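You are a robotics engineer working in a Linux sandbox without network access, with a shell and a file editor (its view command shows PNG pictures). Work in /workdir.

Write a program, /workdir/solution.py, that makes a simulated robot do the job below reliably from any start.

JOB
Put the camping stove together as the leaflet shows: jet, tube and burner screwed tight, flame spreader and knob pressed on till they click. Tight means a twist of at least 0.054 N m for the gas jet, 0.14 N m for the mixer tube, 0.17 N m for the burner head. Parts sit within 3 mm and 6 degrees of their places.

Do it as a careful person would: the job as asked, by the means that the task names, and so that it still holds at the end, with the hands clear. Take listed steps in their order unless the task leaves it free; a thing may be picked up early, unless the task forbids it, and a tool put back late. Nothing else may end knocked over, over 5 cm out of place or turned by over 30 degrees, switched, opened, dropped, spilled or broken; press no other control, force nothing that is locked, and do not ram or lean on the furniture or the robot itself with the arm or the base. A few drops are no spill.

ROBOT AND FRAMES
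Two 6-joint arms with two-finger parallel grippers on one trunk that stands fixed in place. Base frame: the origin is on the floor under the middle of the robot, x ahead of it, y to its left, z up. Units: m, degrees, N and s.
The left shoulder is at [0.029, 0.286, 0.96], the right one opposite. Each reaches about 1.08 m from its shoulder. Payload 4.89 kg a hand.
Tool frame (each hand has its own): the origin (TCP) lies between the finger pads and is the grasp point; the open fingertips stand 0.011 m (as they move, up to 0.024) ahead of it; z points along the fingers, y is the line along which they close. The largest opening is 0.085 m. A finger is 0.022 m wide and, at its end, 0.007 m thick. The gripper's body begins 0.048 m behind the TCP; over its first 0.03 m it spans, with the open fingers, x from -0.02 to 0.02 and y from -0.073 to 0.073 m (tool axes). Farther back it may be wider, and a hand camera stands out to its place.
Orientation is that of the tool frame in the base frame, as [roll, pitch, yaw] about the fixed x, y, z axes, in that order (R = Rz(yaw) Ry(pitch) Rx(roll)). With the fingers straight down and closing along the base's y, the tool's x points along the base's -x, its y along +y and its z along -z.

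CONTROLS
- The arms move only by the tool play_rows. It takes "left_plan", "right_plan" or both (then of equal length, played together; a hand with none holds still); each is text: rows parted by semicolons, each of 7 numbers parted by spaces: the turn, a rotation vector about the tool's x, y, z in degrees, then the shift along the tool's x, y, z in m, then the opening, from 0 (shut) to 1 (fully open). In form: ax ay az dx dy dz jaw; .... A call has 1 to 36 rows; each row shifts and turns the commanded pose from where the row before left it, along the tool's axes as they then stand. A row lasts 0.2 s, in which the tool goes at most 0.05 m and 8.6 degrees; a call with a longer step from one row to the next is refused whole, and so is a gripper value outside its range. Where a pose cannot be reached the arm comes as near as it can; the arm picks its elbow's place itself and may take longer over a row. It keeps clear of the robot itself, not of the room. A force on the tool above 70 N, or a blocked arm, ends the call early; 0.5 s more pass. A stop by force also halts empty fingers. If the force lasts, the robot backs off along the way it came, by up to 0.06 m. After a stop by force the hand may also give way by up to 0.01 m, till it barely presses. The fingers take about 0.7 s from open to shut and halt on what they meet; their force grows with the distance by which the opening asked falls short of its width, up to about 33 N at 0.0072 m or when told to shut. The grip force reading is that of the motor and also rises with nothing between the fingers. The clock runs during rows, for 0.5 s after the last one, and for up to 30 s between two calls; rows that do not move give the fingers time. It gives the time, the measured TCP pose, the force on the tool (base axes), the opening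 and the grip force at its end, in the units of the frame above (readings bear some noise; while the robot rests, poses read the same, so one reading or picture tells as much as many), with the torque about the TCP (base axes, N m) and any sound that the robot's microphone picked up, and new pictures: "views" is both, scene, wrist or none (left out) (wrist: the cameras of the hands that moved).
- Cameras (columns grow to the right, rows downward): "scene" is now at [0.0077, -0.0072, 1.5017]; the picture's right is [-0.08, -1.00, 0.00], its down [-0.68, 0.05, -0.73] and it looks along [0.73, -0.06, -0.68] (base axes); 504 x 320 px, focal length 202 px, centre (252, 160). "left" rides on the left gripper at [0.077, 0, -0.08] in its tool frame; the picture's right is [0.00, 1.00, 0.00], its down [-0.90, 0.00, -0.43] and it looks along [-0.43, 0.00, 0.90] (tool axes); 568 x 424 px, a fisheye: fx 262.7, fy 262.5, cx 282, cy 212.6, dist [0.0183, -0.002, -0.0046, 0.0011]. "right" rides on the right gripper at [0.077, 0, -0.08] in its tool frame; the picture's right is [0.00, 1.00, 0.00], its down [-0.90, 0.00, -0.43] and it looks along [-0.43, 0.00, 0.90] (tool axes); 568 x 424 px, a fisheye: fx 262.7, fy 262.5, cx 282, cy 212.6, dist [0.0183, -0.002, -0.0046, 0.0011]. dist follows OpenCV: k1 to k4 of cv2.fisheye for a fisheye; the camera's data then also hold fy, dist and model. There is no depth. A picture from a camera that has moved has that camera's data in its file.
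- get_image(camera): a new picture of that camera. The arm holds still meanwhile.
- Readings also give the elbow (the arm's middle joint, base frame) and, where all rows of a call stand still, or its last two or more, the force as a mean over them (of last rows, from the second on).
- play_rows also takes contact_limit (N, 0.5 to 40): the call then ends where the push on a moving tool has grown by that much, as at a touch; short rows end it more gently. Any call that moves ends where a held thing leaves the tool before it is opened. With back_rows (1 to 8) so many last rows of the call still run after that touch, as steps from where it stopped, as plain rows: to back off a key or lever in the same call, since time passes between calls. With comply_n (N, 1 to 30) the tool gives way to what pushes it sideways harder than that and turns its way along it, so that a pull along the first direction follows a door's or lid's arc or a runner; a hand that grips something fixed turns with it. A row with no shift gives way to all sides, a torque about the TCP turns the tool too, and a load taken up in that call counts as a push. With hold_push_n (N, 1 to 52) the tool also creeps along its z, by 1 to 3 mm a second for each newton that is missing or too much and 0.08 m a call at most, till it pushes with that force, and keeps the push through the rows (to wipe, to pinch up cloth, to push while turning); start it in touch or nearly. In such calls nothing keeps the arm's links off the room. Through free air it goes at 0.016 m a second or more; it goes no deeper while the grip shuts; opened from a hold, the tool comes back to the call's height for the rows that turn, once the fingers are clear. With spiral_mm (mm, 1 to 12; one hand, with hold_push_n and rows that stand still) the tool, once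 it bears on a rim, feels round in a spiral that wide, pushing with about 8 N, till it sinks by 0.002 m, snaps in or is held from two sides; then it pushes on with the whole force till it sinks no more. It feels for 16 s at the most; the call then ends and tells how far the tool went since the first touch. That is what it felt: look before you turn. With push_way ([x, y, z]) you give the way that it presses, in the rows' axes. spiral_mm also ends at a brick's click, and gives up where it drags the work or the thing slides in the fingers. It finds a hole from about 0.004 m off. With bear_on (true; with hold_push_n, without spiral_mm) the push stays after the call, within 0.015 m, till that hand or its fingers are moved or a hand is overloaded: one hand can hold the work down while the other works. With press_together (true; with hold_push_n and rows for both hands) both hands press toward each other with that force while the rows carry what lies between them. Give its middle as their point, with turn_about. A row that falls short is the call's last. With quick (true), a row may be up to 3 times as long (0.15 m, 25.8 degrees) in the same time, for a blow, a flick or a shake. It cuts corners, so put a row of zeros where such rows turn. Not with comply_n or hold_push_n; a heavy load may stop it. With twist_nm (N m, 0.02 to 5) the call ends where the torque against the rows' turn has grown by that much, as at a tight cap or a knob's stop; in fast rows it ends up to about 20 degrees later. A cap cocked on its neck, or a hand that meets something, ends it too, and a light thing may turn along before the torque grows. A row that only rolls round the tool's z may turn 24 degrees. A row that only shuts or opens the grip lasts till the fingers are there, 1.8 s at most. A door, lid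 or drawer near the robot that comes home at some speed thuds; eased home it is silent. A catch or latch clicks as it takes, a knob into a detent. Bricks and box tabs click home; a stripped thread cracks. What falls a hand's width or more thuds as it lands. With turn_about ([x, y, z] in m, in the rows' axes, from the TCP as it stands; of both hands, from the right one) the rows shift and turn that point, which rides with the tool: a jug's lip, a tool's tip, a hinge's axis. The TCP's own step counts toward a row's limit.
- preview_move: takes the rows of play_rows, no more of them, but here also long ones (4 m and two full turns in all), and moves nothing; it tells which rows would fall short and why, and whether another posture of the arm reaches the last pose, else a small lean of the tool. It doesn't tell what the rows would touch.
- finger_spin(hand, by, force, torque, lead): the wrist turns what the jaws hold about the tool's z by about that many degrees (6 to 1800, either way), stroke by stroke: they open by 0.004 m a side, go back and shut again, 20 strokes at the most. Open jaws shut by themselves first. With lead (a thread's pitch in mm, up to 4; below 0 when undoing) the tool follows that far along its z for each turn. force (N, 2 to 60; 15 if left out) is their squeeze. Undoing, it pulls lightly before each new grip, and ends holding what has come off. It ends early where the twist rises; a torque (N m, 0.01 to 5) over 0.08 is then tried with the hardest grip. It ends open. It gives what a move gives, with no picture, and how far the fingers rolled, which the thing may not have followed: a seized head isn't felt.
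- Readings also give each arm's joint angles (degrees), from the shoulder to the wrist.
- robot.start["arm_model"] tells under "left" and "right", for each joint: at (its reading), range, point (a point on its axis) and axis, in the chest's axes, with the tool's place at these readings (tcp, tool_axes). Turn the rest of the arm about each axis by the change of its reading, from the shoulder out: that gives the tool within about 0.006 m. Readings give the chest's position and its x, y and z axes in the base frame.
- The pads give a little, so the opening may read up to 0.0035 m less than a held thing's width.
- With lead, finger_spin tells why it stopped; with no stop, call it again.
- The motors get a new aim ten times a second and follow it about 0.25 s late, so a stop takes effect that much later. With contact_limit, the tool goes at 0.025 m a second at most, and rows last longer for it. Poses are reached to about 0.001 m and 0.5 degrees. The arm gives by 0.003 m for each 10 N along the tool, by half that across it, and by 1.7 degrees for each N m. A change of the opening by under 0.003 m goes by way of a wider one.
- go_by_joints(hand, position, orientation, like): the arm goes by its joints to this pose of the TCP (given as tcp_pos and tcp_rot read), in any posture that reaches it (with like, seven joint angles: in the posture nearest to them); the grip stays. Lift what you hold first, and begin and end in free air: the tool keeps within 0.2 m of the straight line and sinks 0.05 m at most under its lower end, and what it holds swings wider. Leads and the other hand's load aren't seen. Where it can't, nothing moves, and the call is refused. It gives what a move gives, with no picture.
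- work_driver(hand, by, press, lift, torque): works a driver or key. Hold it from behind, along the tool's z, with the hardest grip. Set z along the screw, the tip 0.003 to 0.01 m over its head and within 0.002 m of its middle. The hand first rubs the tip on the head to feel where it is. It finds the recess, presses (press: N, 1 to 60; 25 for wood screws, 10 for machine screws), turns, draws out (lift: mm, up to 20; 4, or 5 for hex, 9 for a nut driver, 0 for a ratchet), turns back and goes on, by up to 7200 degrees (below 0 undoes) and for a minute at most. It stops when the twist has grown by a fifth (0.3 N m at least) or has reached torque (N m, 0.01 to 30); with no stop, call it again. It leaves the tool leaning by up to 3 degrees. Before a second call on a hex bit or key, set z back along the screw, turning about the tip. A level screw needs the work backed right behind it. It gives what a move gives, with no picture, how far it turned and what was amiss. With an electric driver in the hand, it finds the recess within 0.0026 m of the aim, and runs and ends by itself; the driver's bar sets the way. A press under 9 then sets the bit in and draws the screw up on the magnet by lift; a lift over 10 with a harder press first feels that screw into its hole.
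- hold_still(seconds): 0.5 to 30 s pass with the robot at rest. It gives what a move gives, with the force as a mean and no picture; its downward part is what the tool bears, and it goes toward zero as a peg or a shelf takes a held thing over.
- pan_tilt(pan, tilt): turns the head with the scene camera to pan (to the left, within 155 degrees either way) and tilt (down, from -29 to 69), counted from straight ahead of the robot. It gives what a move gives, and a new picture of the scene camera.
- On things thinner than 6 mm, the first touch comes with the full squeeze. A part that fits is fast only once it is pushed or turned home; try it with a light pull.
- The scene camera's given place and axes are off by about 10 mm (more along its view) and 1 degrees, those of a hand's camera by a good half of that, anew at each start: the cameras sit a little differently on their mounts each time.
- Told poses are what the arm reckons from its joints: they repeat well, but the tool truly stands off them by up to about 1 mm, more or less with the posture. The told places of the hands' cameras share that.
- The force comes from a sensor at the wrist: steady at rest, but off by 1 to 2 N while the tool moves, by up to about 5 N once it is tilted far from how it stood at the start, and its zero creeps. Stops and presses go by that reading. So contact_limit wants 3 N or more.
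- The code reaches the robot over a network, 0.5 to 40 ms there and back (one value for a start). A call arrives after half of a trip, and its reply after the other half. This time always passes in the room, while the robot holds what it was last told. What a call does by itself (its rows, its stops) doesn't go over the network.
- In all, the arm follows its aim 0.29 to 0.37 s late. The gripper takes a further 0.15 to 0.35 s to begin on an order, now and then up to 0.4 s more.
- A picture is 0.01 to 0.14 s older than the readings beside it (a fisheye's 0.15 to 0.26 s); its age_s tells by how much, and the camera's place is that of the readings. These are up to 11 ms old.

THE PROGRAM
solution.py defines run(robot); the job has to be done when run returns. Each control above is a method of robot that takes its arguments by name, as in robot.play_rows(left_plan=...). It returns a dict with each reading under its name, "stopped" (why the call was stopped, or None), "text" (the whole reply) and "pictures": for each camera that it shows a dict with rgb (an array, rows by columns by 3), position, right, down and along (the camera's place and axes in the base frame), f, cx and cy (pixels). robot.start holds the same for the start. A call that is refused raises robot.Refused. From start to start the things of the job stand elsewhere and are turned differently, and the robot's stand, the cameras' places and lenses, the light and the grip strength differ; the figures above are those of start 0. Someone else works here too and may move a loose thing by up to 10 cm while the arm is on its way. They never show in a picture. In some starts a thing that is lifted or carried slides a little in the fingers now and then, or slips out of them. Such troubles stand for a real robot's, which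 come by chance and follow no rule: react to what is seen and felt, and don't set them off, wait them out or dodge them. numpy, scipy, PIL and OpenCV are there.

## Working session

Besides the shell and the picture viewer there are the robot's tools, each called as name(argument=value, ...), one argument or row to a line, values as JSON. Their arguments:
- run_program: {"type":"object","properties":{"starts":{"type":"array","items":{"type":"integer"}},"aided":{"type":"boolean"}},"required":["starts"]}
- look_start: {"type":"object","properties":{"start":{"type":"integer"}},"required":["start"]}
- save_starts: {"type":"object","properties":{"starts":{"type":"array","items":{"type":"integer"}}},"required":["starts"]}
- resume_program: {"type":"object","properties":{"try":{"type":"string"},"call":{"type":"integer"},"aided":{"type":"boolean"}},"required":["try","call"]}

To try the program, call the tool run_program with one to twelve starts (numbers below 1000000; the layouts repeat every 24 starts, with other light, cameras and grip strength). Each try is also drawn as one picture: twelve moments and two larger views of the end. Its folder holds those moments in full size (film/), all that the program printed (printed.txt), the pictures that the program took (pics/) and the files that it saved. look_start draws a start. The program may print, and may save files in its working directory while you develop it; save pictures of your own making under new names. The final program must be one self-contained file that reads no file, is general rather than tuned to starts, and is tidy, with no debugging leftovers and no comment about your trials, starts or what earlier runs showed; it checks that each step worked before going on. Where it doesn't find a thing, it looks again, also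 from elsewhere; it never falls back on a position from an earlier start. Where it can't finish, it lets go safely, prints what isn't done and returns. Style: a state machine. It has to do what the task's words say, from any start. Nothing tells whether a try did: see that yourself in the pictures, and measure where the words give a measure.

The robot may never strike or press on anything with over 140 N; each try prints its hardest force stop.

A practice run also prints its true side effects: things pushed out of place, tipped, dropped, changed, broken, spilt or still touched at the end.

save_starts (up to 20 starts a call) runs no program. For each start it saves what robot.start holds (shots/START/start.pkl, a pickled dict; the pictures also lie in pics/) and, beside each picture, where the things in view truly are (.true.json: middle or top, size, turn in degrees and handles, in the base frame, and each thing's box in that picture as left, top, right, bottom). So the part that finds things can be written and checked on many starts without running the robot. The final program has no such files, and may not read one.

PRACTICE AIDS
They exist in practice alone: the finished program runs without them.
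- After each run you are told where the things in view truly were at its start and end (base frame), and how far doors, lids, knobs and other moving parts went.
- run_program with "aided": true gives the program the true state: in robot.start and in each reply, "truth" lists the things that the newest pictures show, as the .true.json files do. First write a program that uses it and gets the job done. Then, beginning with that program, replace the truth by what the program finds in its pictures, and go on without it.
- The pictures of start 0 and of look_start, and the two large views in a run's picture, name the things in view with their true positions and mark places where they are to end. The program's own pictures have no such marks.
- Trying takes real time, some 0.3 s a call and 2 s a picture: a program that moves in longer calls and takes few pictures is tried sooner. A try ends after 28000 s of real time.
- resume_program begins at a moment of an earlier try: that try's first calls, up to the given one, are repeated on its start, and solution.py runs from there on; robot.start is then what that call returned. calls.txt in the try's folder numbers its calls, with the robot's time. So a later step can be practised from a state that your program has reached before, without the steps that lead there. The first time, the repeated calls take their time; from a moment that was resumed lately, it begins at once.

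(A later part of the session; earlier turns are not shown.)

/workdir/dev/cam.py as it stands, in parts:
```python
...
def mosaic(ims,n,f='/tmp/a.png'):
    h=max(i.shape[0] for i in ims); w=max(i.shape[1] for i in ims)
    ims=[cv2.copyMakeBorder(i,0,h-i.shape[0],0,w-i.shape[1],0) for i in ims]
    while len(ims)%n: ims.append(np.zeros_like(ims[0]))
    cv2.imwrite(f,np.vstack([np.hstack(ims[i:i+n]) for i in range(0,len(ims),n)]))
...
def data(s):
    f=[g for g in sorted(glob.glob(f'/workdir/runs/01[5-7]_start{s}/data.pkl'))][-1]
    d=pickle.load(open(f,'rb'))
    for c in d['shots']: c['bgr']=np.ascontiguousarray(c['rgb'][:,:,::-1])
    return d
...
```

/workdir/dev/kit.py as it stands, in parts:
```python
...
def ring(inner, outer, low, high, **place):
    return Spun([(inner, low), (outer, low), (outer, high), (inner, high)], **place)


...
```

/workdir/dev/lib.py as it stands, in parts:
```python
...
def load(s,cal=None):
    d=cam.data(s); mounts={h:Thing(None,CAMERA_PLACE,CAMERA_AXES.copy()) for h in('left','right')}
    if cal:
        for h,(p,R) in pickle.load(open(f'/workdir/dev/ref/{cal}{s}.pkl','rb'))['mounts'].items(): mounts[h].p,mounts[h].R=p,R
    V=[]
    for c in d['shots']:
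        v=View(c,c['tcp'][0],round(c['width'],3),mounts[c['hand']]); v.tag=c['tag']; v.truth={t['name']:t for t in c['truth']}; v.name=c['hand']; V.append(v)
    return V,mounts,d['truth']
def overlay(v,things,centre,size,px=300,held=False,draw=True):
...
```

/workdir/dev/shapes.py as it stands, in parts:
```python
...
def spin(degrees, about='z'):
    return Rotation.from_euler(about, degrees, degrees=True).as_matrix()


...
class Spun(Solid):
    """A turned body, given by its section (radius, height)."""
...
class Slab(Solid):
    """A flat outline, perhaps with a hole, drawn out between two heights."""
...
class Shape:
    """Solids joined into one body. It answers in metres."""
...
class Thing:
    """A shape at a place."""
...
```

```bash
cd /workdir/dev; cat view.py kit.py lib.py t1.py
```

```text
CAMERA_PLACE = np.array([0.077, 0.0, -0.08])
CAMERA_AXES = np.array([[0, 1, 0], [-0.9026, 0, -0.4305], [-0.4305, 0, 0.9026]]).T


def sample(image, uv):
    flat = uv.reshape(len(uv), -1, 2).astype(np.float32)
    values = cv2.remap(image, flat, None, cv2.INTER_LINEAR, borderMode=cv2.BORDER_CONSTANT)
    return values.reshape(uv.shape[:-1] + image.shape[2:])


class View:
    """A picture of a hand's camera; `mount` is that camera's place in the tool frame."""

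    def __init__(self, picture, tcp, width, mount):
        told = np.array([picture['right'], picture['down'], picture['along']]).T
        self.hand = Thing(None, tcp, Rotation.from_matrix(told @ CAMERA_AXES.T).as_matrix())
        self.mount, self.width = mount, width
        self.focal = np.array([picture['f'], picture['fy']])
        self.centre = np.array([picture['cx'], picture['cy']])
        self.bend = np.append(picture['dist'][::-1], 1)
        self.rgb = cv2.GaussianBlur(np.asarray(picture['rgb'], np.float32), (0, 0), 0.6)
        rows, columns = self.rgb.shape[:2]
        self.tone = self.rgb / np.median(self.rgb[:rows // 2, columns // 4:-columns // 4])
        free = np.zeros((rows, columns), np.uint8)
        free[3:-3] = cv2.circle(free.copy(), np.int32(self.centre), int(1.05 * picture['f']), 1, -1)[3:-3]
        self.frame = free.astype(np.float32)
        for solid in gripper_solids(width):
            corners = self.project(self.hand.world(Shape(solid).skin(4 * MM)))
            cv2.fillConvexPoly(free, cv2.convexHull(np.int32(corners)), 0)
        self.free = cv2.erode(free, np.ones((5, 5))).astype(np.float32)

    @property
    def eye(self):
        return self.hand.world(self.mount.p)

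    def project(self, points):
        q = (points - self.eye) @ (self.hand.R @ self.mount.R)
        off = np.hypot(q[..., 0], q[..., 1]) + 1e-12
        angle = np.minimum(np.arctan2(off, q[..., 2]), 1.5)
        return self.centre + self.focal * q[..., :2] * (angle * np.polyval(self.bend, angle ** 2) / off)[..., None]

    def find_edges(self, points, tangents, reach, mask, image=None):
        """For model edges: how far across them (pixels) the picture has one, how clearly, and pixels per metre."""
        uv = self.project(points)
        slope = np.stack([self.project(points + 1e-5 * e) - uv for e in np.eye(3)], axis=-1) / 1e-5
        run = unit(np.einsum('nij,nj->ni', slope, tangents))
        across = run[:, ::-1] * (1, -1)
        steps = np.arange(-reach - 1, reach + 1.01, 0.5)
        strip = uv[:, None, None] + steps[:, None, None] * across[:, None, None] + np.array([-1, 0, 1])[:, None] * run[:, None, None]
        line = sample(self.tone if image is None else image, strip).mean(axis=2)
        rise = np.linalg.norm(line[:, 2:] - line[:, :-2], axis=-1) / (line[:, 1:-1].mean(axis=-1) + 0.3)
        before, here, after = rise[:, :-2], rise[:, 1:-1], rise[:, 2:]
        clear = here ** 2 / (here ** 2 + 0.06 ** 2) * (here >= before) * (here > after)
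        best = np.argmax(np.sqrt(here) * clear * np.exp(-(steps[2:-2] / reach) ** 2), axis=1)
        before, here, after, clear = (a[np.arange(len(uv)), best] for a in (before, here, after, clear))
        offset = steps[2:-2][best] + 0.25 * np.clip((after - before) / (2 * here - before - after + 1e-9), -1, 1)
        return offset, clear * (sample(mask, uv) > 0.99), np.einsum('ni,nij->nj', across, slope)


def twisted(thing, step):
    thing.p, thing.R = thing.p + step[:3], Rotation.from_rotvec(step[3:]).as_matrix() @ thing.R


def adjust(leeway, sights, reaches):
    """Moves things and camera mounts till the model's edges lie on those of the pictures.

    `leeway` gives for each thing or mount that may move how far it may be off (3 shifts, 3 turns);
    `sights` are (view, thing, held) triples: a held thing's place is in the tool frame.
    """
    slots = {thing: slice(6 * k, 6 * k + 6) for k, thing in enumerate(leeway)}
    stiffness = np.concatenate([1 / np.square(v) for v in leeway.values()])
    moved = np.zeros(len(stiffness))
    models = []
    for view, thing, held in sights:
        eye = thing.local(view.mount.p if held else view.eye)
        models.append(thing.shape.edges(eye, 1.5 * np.linalg.norm(eye) / view.focal[0]))
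    for reach in reaches:
        blocks = []
        for (view, thing, held), (points, tangents) in zip(sights, models):
            arms, tangents = points @ thing.R.T, tangents @ thing.R.T
            frame = view.hand if held else Thing(None, np.zeros(3), np.eye(3))
            points = frame.world(arms + thing.p)
            offset, clear, slope = view.find_edges(points, tangents @ frame.R.T, reach, view.frame if held else view.free)
            rows = np.zeros((len(points), len(moved)))
            if thing in slots:
                rows[:, slots[thing]] = np.hstack([slope @ frame.R, np.cross(arms, slope @ frame.R)])
            if view.mount in slots:
                rows[:, slots[view.mount]] = -np.hstack([slope @ view.hand.R, np.cross(points - view.eye, slope) @ view.hand.R])
            blocks.append((rows, offset, clear))
        rows, offset, clear = map(np.concatenate, zip(*blocks))
        step = np.zeros(len(moved))
        for _ in range(4):
            weight = clear / (1 + ((offset - rows @ step) / (0.15 * reach + 0.25)) ** 2) ** 2
            step = np.linalg.solve(rows.T * weight @ rows + np.diag(stiffness), rows.T @ (weight * offset) - stiffness * moved)
        moved += step
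        for thing, slot in slots.items():
            twisted(thing, step[slot])
    return weight


def rod(radius, low, high, **place):
    return Spun([(0, low), (radius, low), (radius, high), (0, high)], **place)


def ring(inner, outer, low, high, **place):
    return Spun([(inner, low), (outer, low), (outer, high), (inner, high)], **place)


@cache
def gripper_solids(width):
    half, tip = width / 2 / MM, finger_reach(width) / MM
    finger = [(half, tip), (half + 7, tip), (half + 13, tip - 8), (half + 13, tip - 38), (half, tip - 38)]
    links = [(half - 2, tip - 34), (half + 32, tip - 42), (half + 32, tip - 58), (55, -80), (0, -80), (8, -66)]
    flat = np.array([[0, 0, 1], [1, 0, 0], [0, 1, 0]])
    return [Slab(np.multiply(outline, (side, 1)), -thick, thick, turn=flat)
            for outline, thick in ((finger, 11), (links, 19)) for side in (1, -1)] + [Slab(box(-31, 31, -37, 37), -100, -62)]


OPEN_FINGERS = Wire([(np.multiply(a, (1, side, 1)), np.multiply(b, (1, side, 1))) for side in (1, -1) for a, b in [
    ((11, 44.5, 7.2), (11, 48.8, 7.2)), ((11, 44.0, 6), (11, 44.0, -22)), ((11, 49.3, 6), (11, 49.3, 1)),
    ((-11, 42.6, 5), (-11, 42.6, -22)), ((10, 42.6, 7.2), (-10, 42.6, 7.2))]], 0.5)
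MAT_CORNERS = lifted(box(-126, 126, -246, 246), 0)
MAT = Wire(zip(MAT_CORNERS, np.roll(MAT_CORNERS, -1, axis=0)), 4)
PEGS = Shape(ring(2.6, 7.1, 0, 11.2, at=(0, 205, 0)), rod(6.9, 0, 8.2, at=(0, 130, 0)), rod(6.9, 0, 8.2, at=(-75, -110, 0)), ring(2.7, 8.1, 0, 11.2, at=(-75, -175, 0)))
HEXAGON = [heading(60 * k)[:2] for k in range(6)]
BASE = Shape(
    Spun([(0, 0), (24.9, 0), (24.9, 14.7), (9.6, 15), (9.6, 29), (7.2, 31.5), (7.2, 37.6), (3.1, 37.6), (3.1, 28), (0, 28)]),
    *[Slab(box(15, 75.7, -8.6, 8.6), 3.3, 9.8, turn=spin(a)) for a in (0, 120, 240)],
    *[Slab(box(48.2, 67.8, -5.7, 5.7), 9, 30.7, box(51.6, 64.4, -1.6, 1.6), turn=spin(a)) for a in (0, 120, 240)],
    rod(4.7, 20, 72, at=(0, 0, 10), turn=spin(-90, 'y')), Slab(box(-87.1, -68.8, -9, 9), 2, 18),
    rod(4.1, 5, 30, at=(-78, 0, 10), turn=spin(90, 'x')), rod(2.6, 17, 34, at=(-78, 0, 0)))
import pickle,glob,sys,time
for _f in 'head motion shapes view kit'.split()+[f for f in ('see','plan') if glob.glob(f'/workdir/dev/{f}.py')]:
    exec(compile(open(f'/workdir/dev/{_f}.py').read(),_f+'.py','exec'))
import cam
from cam import mosaic
np.set_printoptions(precision=2,suppress=True,linewidth=220)
def load(s,cal=None):
    d=cam.data(s); mounts={h:Thing(None,CAMERA_PLACE,CAMERA_AXES.copy()) for h in('left','right')}
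    if cal:
        for h,(p,R) in pickle.load(open(f'/workdir/dev/ref/{cal}{s}.pkl','rb'))['mounts'].items(): mounts[h].p,mounts[h].R=p,R
    V=[]
    for c in d['shots']:
        v=View(c,c['tcp'][0],round(c['width'],3),mounts[c['hand']]); v.tag=c['tag']; v.truth={t['name']:t for t in c['truth']}; v.name=c['hand']; V.append(v)
    return V,mounts,d['truth']
def overlay(v,things,centre,size,px=300,held=False,draw=True):
    centre=v.hand.world(centre) if held else np.array(centre)
    d=unit(centre-v.eye); ex=unit(np.cross(d,v.hand.R[:,0]*-1)); ey=np.cross(d,ex); D=np.linalg.norm(centre-v.eye)
    g=(np.arange(px)+.5)/px*size-size/2
    P=centre+g[None,:,None]*ex+g[:,None,None]*ey
    m=cv2.remap(v.tone,v.project(P).astype(np.float32),None,cv2.INTER_CUBIC)[:,:,::-1]
    m=np.ascontiguousarray(np.clip(np.maximum(m,0)**.75*140,0,255).astype(np.uint8))
    for t in things if draw else []:
        W=t.world(t.shape.edges(t.local(v.mount.p if held else v.eye),size/px*5)[0])
        if held: W=v.hand.world(W)
        q=W-v.eye; q=q*(D/(q@d))[:,None]
        for x,y in np.c_[q@ex,q@ey]/size*px+px/2: cv2.circle(m,(int(x),int(y)),0,(255,0,255),-1); m[int(y):int(y)+2,int(x):int(x)+1]=(255,0,255) if 0<x<px and 0<y<px else m[int(y):int(y)+2,int(x):int(x)+1]
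    return m
class Dims:
    """accumulates edge residuals per model element"""
    def __init__(s): s.g={}
    def add(s,v,t,held=False,reach=2):
        eye=t.local(v.mount.p if held else v.eye); gap=1.5*np.linalg.norm(eye)/262; L=[]
        if isinstance(t.shape,Wire):
            P,Tn=t.shape.points,t.shape.tangents; cut=np.where((np.linalg.norm(np.diff(P,axis=0),axis=1)>1.3*np.median(np.linalg.norm(np.diff(P,axis=0),axis=1)))|(np.abs(np.diff(Tn,axis=0)).sum(1)>.01))[0]+1
            for p,tn in zip(np.split(P,cut),np.split(Tn,cut)):
                B=np.array([e for e in np.eye(3) if abs(e@tn[0])<.8][:2]); L.append((('line',tuple((p.mean(0)*1000).round(1)),'d'+''.join('xyz'[np.argmax(b)] for b in B)),p,tn,np.broadcast_to(B,(len(p),2,3))))
        else:
            for k,so in enumerate(t.shape.solids):
                for p,tn in so.edges((eye/MM-so.at)@so.turn,gap/MM):
                    if isinstance(so,Spun):
                        rad=unit(p*[1,1,0]); B=np.stack([rad,0*rad+UP],1); r=np.hypot(p[:,0],p[:,1])
                        if np.ptp(p[:,2])<1e-6 and np.ptp(r)<1e-6 and len(p)>=8: key=(k,'circ',round(r[0],2),round(p[0,2],2))
                        else: key=(k,'sil',round(r.mean(),2),round(p[:,2].mean(),2))
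                    else:
                        n1=unit(np.cross(tn[0],UP)) if abs(tn[0,2])<.5 else np.array([1.,0,0]); n2=UP if abs(tn[0,2])<.5 else np.array([0,1.,0])
                        n1=n1*np.sign(n1[np.argmax(np.abs(n1))]); B=np.broadcast_to([n1,n2],(len(p),2,3)); key=(k,'line',tuple(p.mean(0).round(1).tolist()),'d'+'xyz'[np.argmax(np.abs(n1))]+'xyz'[np.argmax(n2)])
                    L.append((key,(p@so.turn.T+so.at)*MM,tn@so.turn.T,B@so.turn.T))
        keys=[l[0] for l in L]; ids=np.concatenate([[i]*len(l[1]) for i,l in enumerate(L)]); P,Tn,B=[np.concatenate([l[j] for l in L]) for j in(1,2,3)]
        if not isinstance(t.shape,Wire):
            ok=~t.shape.hides(P,eye)&(np.abs(np.sum(unit(eye-P)*Tn,1))<.95); P,Tn,B,ids=P[ok],Tn[ok],B[ok],ids[ok]
        R=v.hand.R@t.R if held else t.R; W=v.hand.world(t.world(P)) if held else t.world(P)
        off,cl,sl=v.find_edges(W,Tn@R.T,reach,v.frame if held else v.free); seen=sample(v.frame if held else v.free,v.project(W))>.99
        J=np.einsum('nkj,nj->nk',B,sl@R)*MM
        for i in np.unique(ids[seen]): m=(ids==i)&seen; s.g.setdefault(keys[i],[]).append(np.c_[J[m],off[m],cl[m]])
    def show(s,least=100,merge=lambda k:k):
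        G={}
        for k,a in s.g.items(): G.setdefault(merge(k),[]).extend(a)
        for k in sorted(G,key=str):
            a=np.vstack(G[k]); x=np.zeros(2)
            if len(a)<least: continue
            for _ in range(15):
                w=a[:,3]/(1+((a[:,2]-a[:,:2]@x)/.6)**2)**2; H=a[:,:2].T*w@a[:,:2]; x=np.linalg.solve(H+np.eye(2)*w.sum()*.004,a[:,:2].T@(w*a[:,2]))
            print(str(k).replace('np.float64',''),'n',len(a),'d',x,'q',round(w.mean(),2))
def cal(s,name): return pickle.load(open(f'/workdir/dev/ref/{name}{s}.pkl','rb'))
from lib import *
LOOSE=[.02]*3+[.02]*3
for s in map(int,sys.argv[1:]):
    t0=time.time(); V,mounts,T=load(s); S=[v for v in V if v.tag=='survey']
    c=np.array(T['stove base']['centre'])+[0.001,0,0]; c[2]=.751
    mat=Thing(MAT,c,np.eye(3)); fing=Thing(OPEN_FINGERS,np.zeros(3),np.eye(3)); pegs=Thing(PEGS,c,np.eye(3))
    x=np.load(f'ref/he{s}.npy')
    for k,m in enumerate(mounts.values()): m.p=m.p+m.R@x[k,:3]; m.R=m.R@Rotation.from_rotvec(x[k,3:]).as_matrix()
    lee={m:LOOSE for m in mounts.values()}
    adjust(lee,[(v,mat,False) for v in V],[12,8,5,3,2])
    w=adjust(lee,[(v,t,False) for v in V for t in (mat,pegs)],[3,2,2])
    print(s,[np.r_[(m.p-CAMERA_PLACE)*1000,Rotation.from_matrix(m.R@CAMERA_AXES.T).as_rotvec(degrees=True)] for m in mounts.values()],w.sum().round(),round(time.time()-t0,1))
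    pickle.dump(dict(mounts={h:(m.p,m.R) for h,m in mounts.items()}),open(f'ref/a{s}.pkl','wb'))
```

```bash
cd /workdir/dev; cat cam.py debug.py e5lib.py e8.py t2.py t3.py
```

```text
import numpy as np, cv2, json
def load(f):
    d=json.load(open(f.replace('.png','.json')))
    d={k:(np.array(v) if isinstance(v,list) else v) for k,v in d.items()}
    d['bgr']=cv2.imread(f); d['rgb']=d['bgr'][:,:,::-1]
    return d
def axes(c):
    M=np.array([c['right'],c['down'],c['along']],float)
    u,_,vt=np.linalg.svd(M); return u@vt
def project(c,P):
    q=(np.asarray(P,float)-c['position'])@axes(c).T
    if c.get('model')=='fisheye':
        r=np.hypot(q[...,0],q[...,1]); th=np.arctan2(r,q[...,2]); k=c['dist']; t2=th*th
        s=th*(1+t2*(k[0]+t2*(k[1]+t2*(k[2]+t2*k[3]))))/np.maximum(r,1e-12)
        return np.stack([c['cx']+c['f']*q[...,0]*s, c['cy']+c['fy']*q[...,1]*s],-1)
    return np.stack([c['cx']+c['f']*q[...,0]/q[...,2], c['cy']+c['f']*q[...,1]/q[...,2]],-1)
def ray(c,uv):
    uv=np.asarray(uv,float)
    if c.get('model')=='fisheye':
        x=(uv[...,0]-c['cx'])/c['f']; y=(uv[...,1]-c['cy'])/c['fy']; d=np.hypot(x,y); th=d.copy(); k=c['dist']
        for _ in range(8):
            t2=th*th; th=d/(1+t2*(k[0]+t2*(k[1]+t2*(k[2]+t2*k[3]))))
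        s=np.sin(th)/np.maximum(d,1e-12)
        q=np.stack([x*s,y*s,np.cos(th)],-1)
    else:
        q=np.stack([(uv[...,0]-c['cx'])/c['f'],(uv[...,1]-c['cy'])/c['f'],np.ones(uv.shape[:-1])],-1)
        q/=np.linalg.norm(q,axis=-1,keepdims=True)
    return q@axes(c)
def plane_view(c,o,ex,ey,w,h,res):
    u,v=np.meshgrid((np.arange(int(w/res))+.5)*res-w/2,(np.arange(int(h/res))+.5)*res-h/2)
    P=np.asarray(o)+u[...,None]*np.asarray(ex)+v[...,None]*np.asarray(ey)
    m=project(c,P).astype(np.float32)
    return cv2.remap(np.ascontiguousarray(c['bgr']),m[...,0],m[...,1],cv2.INTER_CUBIC)
def look_view(c,o,w,h,res,up=(0,0,1)):
    d=np.asarray(o)-c['position']; d/=np.linalg.norm(d)
    ex=np.cross(d,up); ex/=np.linalg.norm(ex); ey=np.cross(d,ex)
    return plane_view(c,o,ex,ey,w,h,res)
import pickle,glob
def lp(f):
    c=pickle.load(open(f,'rb')); c['bgr']=np.ascontiguousarray(c['rgb'][:,:,::-1]); return c
def last(): return sorted(glob.glob('/workdir/runs/*'),key=lambda s:int(s.split('/')[-1].split('_')[0]))[-1]
def mosaic(ims,n,f='/tmp/a.png'):
    h=max(i.shape[0] for i in ims); w=max(i.shape[1] for i in ims)
    ims=[cv2.copyMakeBorder(i,0,h-i.shape[0],0,w-i.shape[1],0) for i in ims]
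    while len(ims)%n: ims.append(np.zeros_like(ims[0]))
    cv2.imwrite(f,np.vstack([np.hstack(ims[i:i+n]) for i in range(0,len(ims),n)]))
def grid(m,res,w,h,step=0.01,col=(0,255,0)):
    m=m.copy(); o=m.copy()
    for k in range(-40,41):
        x=int((k*step+w/2)/res); y=int((k*step+h/2)/res)
        cv2.line(o,(x,0),(x,m.shape[0]),col if k else (0,0,255),1); cv2.line(o,(0,y),(m.shape[1],y),col if k else (0,0,255),1)
    return cv2.addWeighted(m,.75,o,.25,0)
from scipy.spatial.transform import Rotation as Rot
def corrected(c,x):
    M=axes(c); d=dict(c)
    d['position']=c['position']+x[:3]@M
    M2=Rot.from_rotvec(x[3:6]).as_matrix().T@M
    d['right'],d['down'],d['along']=M2
    return d
def data(s):
    f=[g for g in sorted(glob.glob(f'/workdir/runs/01[5-7]_start{s}/data.pkl'))][-1]
    d=pickle.load(open(f,'rb'))
    for c in d['shots']: c['bgr']=np.ascontiguousarray(c['rgb'][:,:,::-1])
    return d
def cdata(s):
    d=data(s); x=np.load(f'/workdir/dev/ref/he{s}.npy')
    d['shots']=[corrected(c,x[int(c['hand']=='right')]) for c in d['shots']]
    return d

import pickle
LOG=open('log.txt','w')
def log(*a):
    print(*a,file=LOG,flush=True)
KNOWN=('time_s','left_','right_','chest','head pan','left joints','right joints','stopped')
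TRUTH={}
def note(r):
    for t in r.get('truth') or []: TRUTH[t['name']]=t
class Spy:
    def __init__(s,robot):
        s.r=robot; s.start=robot.start; s.Refused=robot.Refused; s.n=0; note(robot.start)
    def __getattr__(s,name):
        def f(**kw):
            r=getattr(s.r,name)(**kw); s.n+=1; note(r)
            h='left' if 'left_plan' in kw or kw.get('hand')=='left' else 'right' if 'right_plan' in kw or kw.get('hand')=='right' else None
            if h and name!='preview_move':
                o=' '.join(f'{k[:7]}={v}' for k,v in kw.items() if not k.endswith('plan'))
                ex=' | '.join(l for l in r['text'].split('\n') if not l.startswith(KNOWN))
                j=lambda k:','.join(str(v) for v in r[h+'_'+k])
                log(f"#{s.n} {h[0].upper()} {r['time_s']} {o} p={j('tcp_pos')} r={j('tcp_rot')} F={j('wrist_force')} Tz={r[h+'_wrist_torque'][2]} w={r[h+'_width']} g={r[h+'_grasp_force']}",(r['stopped'] or '').replace('the force on the tool changed by as much as was asked','TOUCH').split(';')[0][:110],ex[:200])
            return r
        return f
PARTS={'priming dish':(0.048,0.009,0.002),'air collar':(0.03,0.014,0.005),'wind guard':(0.058,0.018,0.008),'gas jet':(0.012,0.019,0.009),'mixer tube':(0.022,0.046,0.018),
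'wick ring':(0.037,0.01,0.002),'burner head':(0.037,0.03,0.019),'flame spreader':(0.03,0.022,0.013),'valve knob':(0.026,0.018,0.008)}
TOP={'priming dish':0.789,'wick ring':0.789,'gas jet':0.789,'mixer tube':0.803,'air collar':0.828,'wind guard':0.828,'burner head':0.83,'flame spreader':0.848,'valve knob':0.785}
A=np.array
def park(a): a.move((A([0.62,0.33*a.sign,0.95]),tool(0)))
def pic(a,name=None):
    r=a.robot.get_image(camera=a.name)
    if name:
        c=r['pictures'][a.name]; c['tcp']={a.name:a.pose()}; c['width']={a.name:float(a.read('width'))}; c['truth']=r.get('truth')
        pickle.dump(c,open(name+'.pkl','wb'))
def show(n):
    t=TRUTH[n]; u=TRUTH['stove base']
    log('TRUTH',n,t['centre'],t['yaw'],t['tilt'],t['foot_top_z'],'base',u['centre'],u['yaw'])
def post():
    u=TRUTH['stove base']
    return A([*u['centre'][:2],0])+0.006*heading(u['yaw']+90),u['yaw']+90
def tighten(a,n,goal):
    p,R=a.pose()
    for i in range(40):
        a.play([a.row((0,0,3))]+[a.row()]*2,hold_push_n=10)
        if abs(a.read('wrist_torque')[2])>goal: break
    pic(a); show(n)
def screw(a,n,stop,goal):
    w=PARTS[n][0]; total=0; z0=a.pose()[0][2]
    for i in range(8):
        r0=a.slack(*a.pose())[1]; deg=min(160-r0,300); k=int(np.ceil(deg/16))
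        st=a.play([a.row((0,0,deg/k))]*k,hold_push_n=4,twist_nm=stop)
        total-=r0-a.slack(*a.pose())[1]; log('total',total,a.slack(*a.pose()),a.read('joint angles'))
        if st: break
        p,R=a.pose(); a.aim=(p-0.003*UP,R); a.opening=w+0.01
        a.play([a.row(shift=(0,0,-0.003)),a.row()]+[a.row((0,0,-300/13))]*13)
        a.grip(0)
    tighten(a,n,goal)
def leave(a,w,lift=0.0):
    a.aim=a.pose(); a.opening=w+0.012
    a.play([a.row(shift=(0,0,-lift)),a.row(),a.row()])
    p,R=a.aim; a.move((A([p[0],p[1],0.905]),R))
def fit(arms,T,n):
    log('==',n)
    w,hh,gz=PARTS[n]; p=A(T[n]['centre']); z0=p[2]-hh/2
    a=arms['left' if p[1]>0 else 'right']; off=gz+finger_reach(w); R=tool(0)
    a.opening=w+0.02
    a.move((A([p[0],p[1],0.91]),R),(A([p[0],p[1],z0+off+0.015]),R))
    a.move((A([p[0],p[1],z0+off]),R),step=0.008)
    got=a.grip(w-0.004 if n=='wick ring' else 0)
    if got<w-0.0038: raise Trouble('missed')
    P,yaw=post()
    if n=='valve knob': P=P-0.08*heading(yaw)
    a.move((A([p[0],p[1],0.91]),R),(P+0.91*UP,R),(P+(TOP[n]+0.005+off)*UP,R))
    pic(a,n[-4:]+'0')
    a.feel(-0.055*UP); pic(a,n[-4:]+'1'); show(n); log('foot',a.pose()[0][2]-off)
    lift=0
    if n=='gas jet': screw(a,n,0.05,0.10); lift=0.004
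    if n=='mixer tube': screw(a,n,0.08,0.22); lift=0.004
    if n=='burner head': screw(a,n,0.08,0.26); lift=0.004
    if n in('flame spreader','valve knob'):
        for f in (5,10,15,20,30):
            a.play([a.row()]*4,hold_push_n=f)
            if 'click' in a.reply['text']: break
        pic(a); show(n); lift=0.006
    leave(a,w,lift); pic(a,n[-4:]+'2'); show(n)
    park(a)
def support(arms,k):
    a=arms['right']; P,yaw=post(); log('== support',k)
    lean=(0,0,-11)[k]; turn=(60,-60,180)[k]; slot=(-120,120,0)[k]
    R0=tool(0,lean); R1=tool(turn+yaw,lean); fr=finger_reach(0.003)
    src=A([0.867,-0.111-0.052*k,0.845])
    at=lambda p,R:(p-fr*R[:,2],R)
    a.opening=0.02
    a.move(at(src+0.05*UP,R0)); a.move(at(src,R0),step=0.015); pic(a,f'sup{k}a')
    a.grip(0)
    dst=P+0.06*heading(yaw+slot)+(src[2]+0.036)*UP
    a.move(at(src+0.025*UP,R0),step=0.008); pic(a,f'sup{k}b')
    hi=0.13 if k else 0.06
    a.move(at(src+0.06*UP,R0),at(dst+0.024*UP+0.04*heading(-90)*(k==2)+0.03*heading(180)*(k==1),R1)) if k==0 else None
    if k==1: a.move(at(src+0.06*UP,R0),at(A([0.72,-0.1,0.91]),tool(-60)),at(A([0.72,0.08,0.91]),tool(-60)),at(dst+0.015*UP,R1))
    if k==2: a.move(at(src+0.045*UP,R0),at(A([0.85,-0.2,0.89]),tool(90,lean)),at(A([0.91,-0.12,0.89]),tool(178,lean)),at(dst+0.005*UP,R1))
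    a.move(at(dst,R1)); pic(a,f'sup{k}c')
    a.feel(-0.04*UP); log('foot',(a.pose()[0]+fr*R1[:,2])[2]-src[2]+0.751)
    leave(a,0.003); pic(a,f'sup{k}d')
    log([ (t['centre'],t['yaw'],t['tilt'],t['foot_top_z']) for t in a.robot.get_image(camera='scene')['truth'] if t['name']=='pot support'])
import time
A=np.array
DATA=[]; ALL={}
def park(a): a.move((A([0.62,0.33*a.sign,0.95]),tool(0)))
def shot(a,tag):
    r=a.robot.get_image(camera=a.name)
    c=dict(r['pictures'][a.name]); c.update(tcp=a.pose(),width=float(a.read('width')),hand=a.name,tag=tag,truth=r.get('truth'))
    DATA.append(c)
    for t in r.get('truth') or []: ALL[t['name']+(str(round(t['centre'][1],2)) if t['name']=='pot support' else '')]=t
def orbit(arms,p,tag):
    best=None
    for tilt in (0,8,15,22,30,38):
        if p[0]>ALL['stove base']['centre'][0]+0.09 and tilt<15: continue
        for a in sorted(arms.values(),key=lambda a:np.linalg.norm(a.shoulder-p)):
            h=bearing(p-a.shoulder)
            W=Rotation.from_rotvec(-tilt*heading(h+90),degrees=True).as_matrix()
            for back in np.arange(0.07,0.2,0.01):
                poses=[]
                for roll in (-100,0,100):
                    R=W@tool(h+a.sign*9+roll); poses.append((p-back*R[:,2],R))
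                q=poses[0][0]
                tall=[A(t['centre']) for n,t in ALL.items() if n.startswith('pot')]
                if q[2]<0.825: continue
                if q[2]<0.885 and min([np.linalg.norm((t-q)[:2]) for t in tall])<0.115: continue
                break
            if all(a.reaches(*x,0.01) and a.reaches(x[0]*[1,1,0]+[0,0,0.9],x[1]) for x in poses):
                best=a,poses; break
        if best: break
    a,poses=best
    for o in arms.values():
        if o is not a and abs(o.aim[0][0]-0.62)>0.01: park(o)
    if abs(a.slack(*a.aim)[1]-a.slack(*poses[0])[1])>abs(a.slack(*a.aim)[1]-a.slack(*poses[2])[1]): poses=poses[::-1]
    up=lambda x:(x[0]*[1,1,0]+[0,0,max(0.9,x[0][2])],x[1])
    r0=a.slack(*a.aim)[1]; r1=a.slack(*poses[0])[1]
    mid=up(poses[0]); 
    a.move((mid[0]-0.12*unit((mid[0]-a.shoulder)*[1,1,0])*(mid[0][0]>0.8),mid[1]),mid,poses[0],rest=3); shot(a,tag)
    for x in poses[1:]:
        d=a.slack(*x)[1]-a.slack(*a.aim)[1]; turn=Rotation.from_matrix(a.aim[1].T@x[1]).as_rotvec(degrees=True)
        a.play([a.row(turn/5)]*5+[a.row()]*3); a.aim=x; shot(a,tag)
    a.move(up(a.aim))
def run(robot):
    robot=Spy(robot); log(time.time())
    arms={h:Arm(robot,h) for h in ('left','right')}
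    for a in arms.values(): shot(a,'start'); park(a)
    for a in arms.values():
        for k,y in enumerate((0.27,0.09)):
            p=A([0.80,a.sign*y-0.03,0.945]); d=1 if k==0 else -1
            a.move((p,tool(a.plane(p,tool(0))+120*d)),rest=3); shot(a,'survey')
            for _ in range(2):
                a.play([a.row((0,0,24*d))]*5+[a.row()]*3); a.aim=(p,a.aim[1]@Rotation.from_rotvec([0,0,120*d],degrees=True).as_matrix()); shot(a,'survey')
        if a.name=='left': park(a)
    try:
        items=[(n,A(t['centre'])) for n,t in ALL.items() if n not in('stove kit board','stove leaflet') and not n.startswith('pot')]
        b=A(ALL['stove base']['centre']); items.append(('supports',b+[0.045,-0.163,0.02]))
        for n,p in sorted(items,key=lambda i:i[1][1]):
            try: orbit(arms,p,n)
            except Trouble as e:
                log('TROUBLE',n,e)
    finally:
        pickle.dump(dict(shots=DATA,truth=ALL),open('data.pkl','wb')); log(time.time())
from lib import *
D=[Dims() for _ in range(3)]
for s in range(24):
    V,mounts,T=load(s,'a'); c=np.array(T['stove base']['centre'])+[0.001,0,0]; c[2]=.751
    for v in V[::2]:
        D[0].add(v,Thing(MAT,c,np.eye(3))); D[1].add(v,Thing(PEGS,c,np.eye(3))); D[2].add(v,Thing(OPEN_FINGERS,np.zeros(3),np.eye(3)),True,4)
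for d in D: d.show()
from lib import *
D=Dims()
for s in (4,8,11,13,19,22,15,1,2,5,16,17):
    V,mounts,T=load(s,sys.argv[1]); c=np.array(T['stove base']['centre'])+[0.006,0,0]; c[2]=.751
    b=Thing(BASE,c,np.eye(3))
    for v in V:
        if np.linalg.norm(v.eye-c)<.25: D.add(v,b,reach=float(sys.argv[2]))
D.show(250,lambda k:((1 if k[0]<4 else 4) if 0<k[0]<7 else k[0],)+k[1:])
```

View /workdir/start0/pics/000_scene.png

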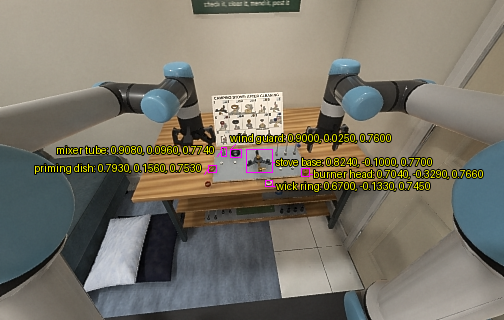

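```bash
cd /workdir/dev; export OMP_NUM_THREADS=1 OPENBLAS_NUM_THREADS=1; cat > /tmp/v.py <<'E'
import sys; sys.path.insert(0,'/workdir/dev')
from lib import *
d=cam.data(3)
S=[c for c in d['shots'] if c['tag']=='survey']
mosaic([c['bgr'] for c in S[:6]],3)
for k,t in d['truth'].items(): print(k,t)
print(S[0].keys())
E
python /tmp/v.py
```

```text
pot support-0.06 {'name': 'pot support', 'centre': [0.932, -0.061, 0.805], 'size': [0.044, 0.003, 0.108], 'yaw': 180.0, 'tilt': 1, 'foot_top_z': [0.751, 0.86]}
pot support-0.11 {'name': 'pot support', 'centre': [0.932, -0.113, 0.805], 'size': [0.044, 0.003, 0.108], 'yaw': 180.0, 'tilt': 1, 'foot_top_z': [0.751, 0.86]}
pot support-0.17 {'name': 'pot support', 'centre': [0.932, -0.165, 0.805], 'size': [0.044, 0.003, 0.108], 'yaw': 180.0, 'tilt': 1, 'foot_top_z': [0.751, 0.86]}
priming dish {'name': 'priming dish', 'centre': [0.734, 0.003, 0.752], 'size': [0.048, 0.048, 0.009], 'yaw': -94.0, 'tilt': 20, 'foot_top_z': [0.739, 0.765]}
wick ring {'name': 'wick ring', 'centre': [0.733, 0.238, 0.751], 'size': [0.037, 0.037, 0.01], 'yaw': -48.0, 'tilt': 23, 'foot_top_z': [0.737, 0.766]}
air collar {'name': 'air collar', 'centre': [0.718, 0.117, 0.747], 'size': [0.03, 0.03, 0.014], 'yaw': 11.0, 'tilt': 0, 'foot_top_z': [0.74, 0.754]}
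wind guard {'name': 'wind guard', 'centre': [0.937, 0.353, 0.749], 'size': [0.058, 0.058, 0.018], 'yaw': 166.0, 'tilt': 0, 'foot_top_z': [0.74, 0.758]}
gas jet {'name': 'gas jet', 'centre': [0.784, 0.275, 0.76], 'size': [0.014, 0.012, 0.019], 'yaw': -175.0, 'tilt': 0, 'foot_top_z': [0.751, 0.769]}
mixer tube {'name': 'mixer tube', 'centre': [0.987, 0.101, 0.774], 'size': [0.028, 0.028, 0.046], 'yaw': -9.0, 'tilt': 0, 'foot_top_z': [0.751, 0.797]}
burner head {'name': 'burner head', 'centre': [0.796, -0.226, 0.757], 'size': [0.038, 0.038, 0.03], 'yaw': -120.0, 'tilt': 67, 'foot_top_z': [0.729, 0.784]}
flame spreader {'name': 'flame spreader', 'centre': [0.946, -0.233, 0.751], 'size': [0.03, 0.03, 0.022], 'yaw': -57.0, 'tilt': 0, 'foot_top_z': [0.74, 0.762]}
valve knob {'name': 'valve knob', 'centre': [0.871, -0.087, 0.76], 'size': [0.026, 0.026, 0.018], 'yaw': 13.0, 'tilt': 0, 'foot_top_z': [0.751, 0.769]}
stove base {'name': 'stove base', 'centre': [0.874, 0.05, 0.77], 'size': [0.141, 0.164, 0.038], 'yaw': -90.0, 'tilt': 0, 'foot_top_z': [0.751, 0.789]}
stove kit board {'name': 'stove kit board', 'centre': [0.875, 0.05, 0.754], 'size': [0.5, 0.26, 0.029], 'yaw': -90.0, 'tilt': 0, 'foot_top_z': [0.74, 0.769]}
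stove leaflet {'name': 'stove leaflet', 'centre': [1.16, 0.142, 0.873], 'size': [0.42, 0.193, 0.265], 'yaw': -86.0, 'tilt': 0, 'foot_top_z': [0.74, 1.005]}
dict_keys(['position', 'right', 'down', 'along', 'f', 'cx', 'cy', 'fy', 'dist', 'model', 'age_s', 'rgb', 'tcp', 'width', 'hand', 'tag', 'truth', 'bgr'])
```

View /tmp/a.png

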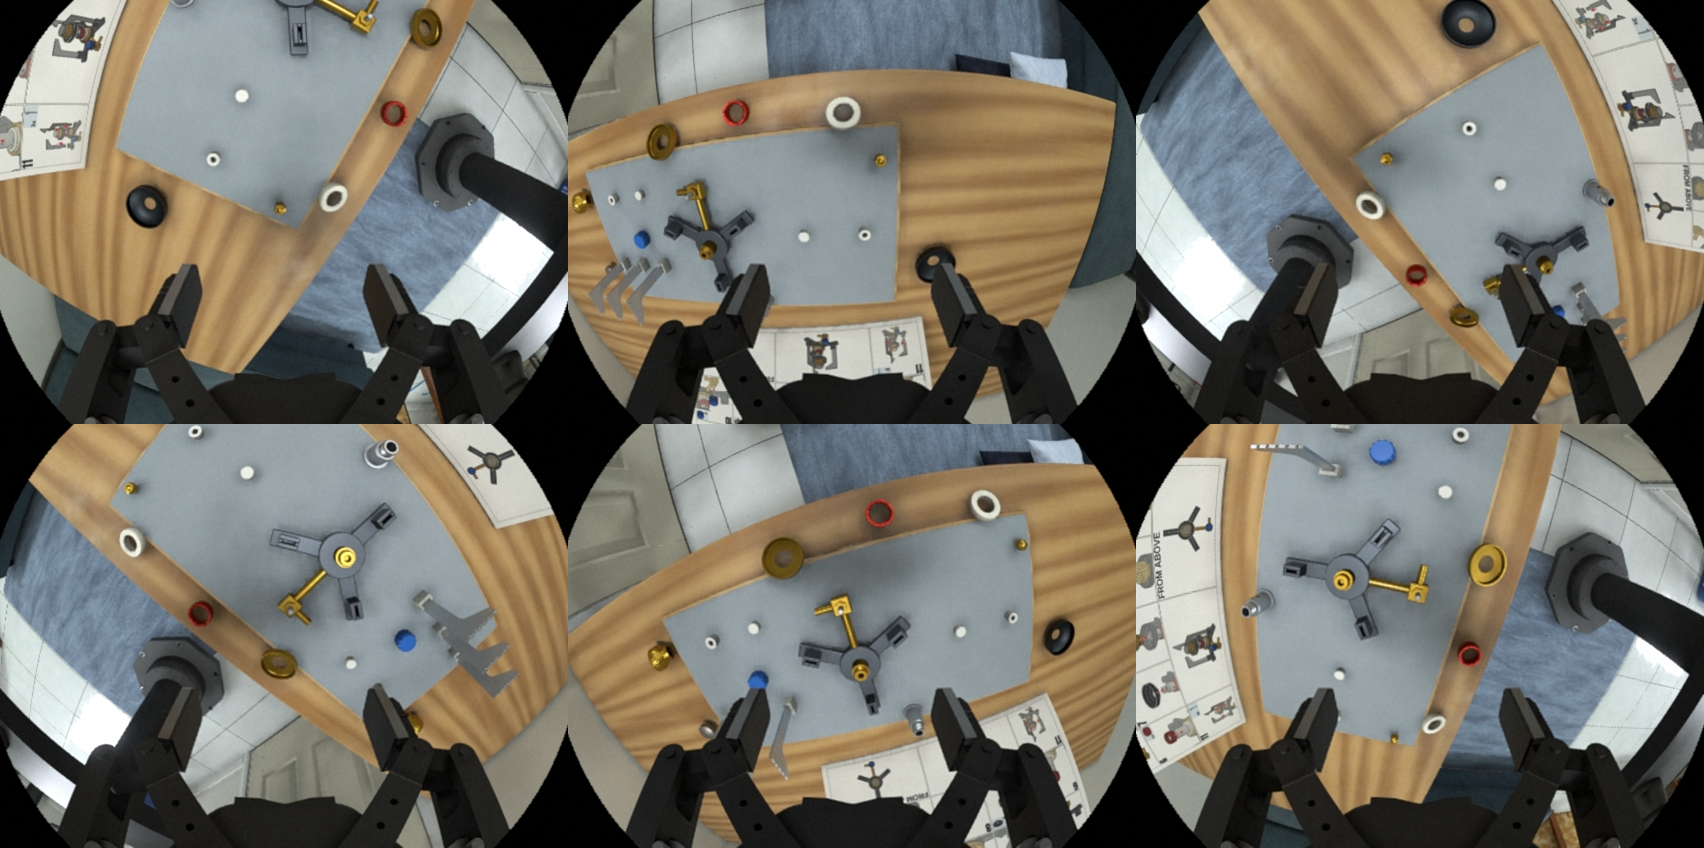

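```bash
cd /workdir/dev; export OMP_NUM_THREADS=1 OPENBLAS_NUM_THREADS=1; cat >> kit.py <<'E'
UPRIGHT = spin(90, 'x')
HOLDER_PLACES = np.array([(45, -110, 0), (45, -162, 0), (45, -214, 0)])
HOLDERS = Shape(*[Slab(box(-10, 10, -5.7, 5.7), 0, 18, box(-6.5, 6.5, -2, 2), at=at) for at in HOLDER_PLACES])
SUPPORT = Shape(Slab([(-6, 0), (6, 0), (6, 77), (8, 83), (34, 99), (34, 108), (-10, 108), (-10, 20), (-6, 20)], -1.5, 1.5, turn=UPRIGHT))
SHAPES = {
    'priming dish': Shape(Spun([(9.9, 0), (24, 0), (24, 9), (22, 9), (22, 2), (9.9, 2)])),
    'wick ring': Shape(ring(10.5, 18.5, 0, 10)),
    'gas jet': Shape(Spun([(0, 0), (2.7, 0), (2.7, 7), (6.5, 7), (6.5, 17), (3, 18.5), (0, 18.5)])),
    'mixer tube': Shape(Spun([(7.5, 0), (14, 0), (14, 3), (11, 3), (11, 32), (7, 32), (7, 46), (5, 46), (5, 30), (7.5, 30)])),
    'air collar': Shape(ring(11.6, 15, 0, 14)),
    'wind guard': Shape(Spun([(8, 0), (19, 0), (29, 8.5), (29, 18), (27, 18), (27, 9.5), (18, 2), (8, 2)])),
    'burner head': Shape(Spun([(7, 0), (12, 0), (12, 9), (18.5, 17), (18.5, 30), (3, 30), (3, 20), (7, 12)])),
    'flame spreader': Shape(Spun([(0, 0), (2.6, 0), (2.6, 9), (5.5, 9), (5.5, 12), (15, 12), (15, 20), (8, 22), (0, 22)])),
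    'valve knob': Shape(Spun([(3, 0), (12.7, 0), (12.7, 18), (0, 18), (0, 11), (3, 11)])),
}
E
cat > t4.py <<'E'
from lib import *
ims=[]
for s in map(int,sys.argv[1:]):
    V,mounts,T=load(s,'a'); c=np.array(T['stove base']['centre'])+[0.001,0,0]; c[2]=.751
    th=[Thing(HOLDERS,c,np.eye(3))]+[Thing(SUPPORT,c+a*MM,np.eye(3)) for a in HOLDER_PLACES]
    for v in V:
        if v.tag=='supports': ims.append(overlay(v,th,c+[.05,-.162,.05],.2,520))
mosaic(ims,3)
E
python t4.py 19 11
```

```text
(no output)
```

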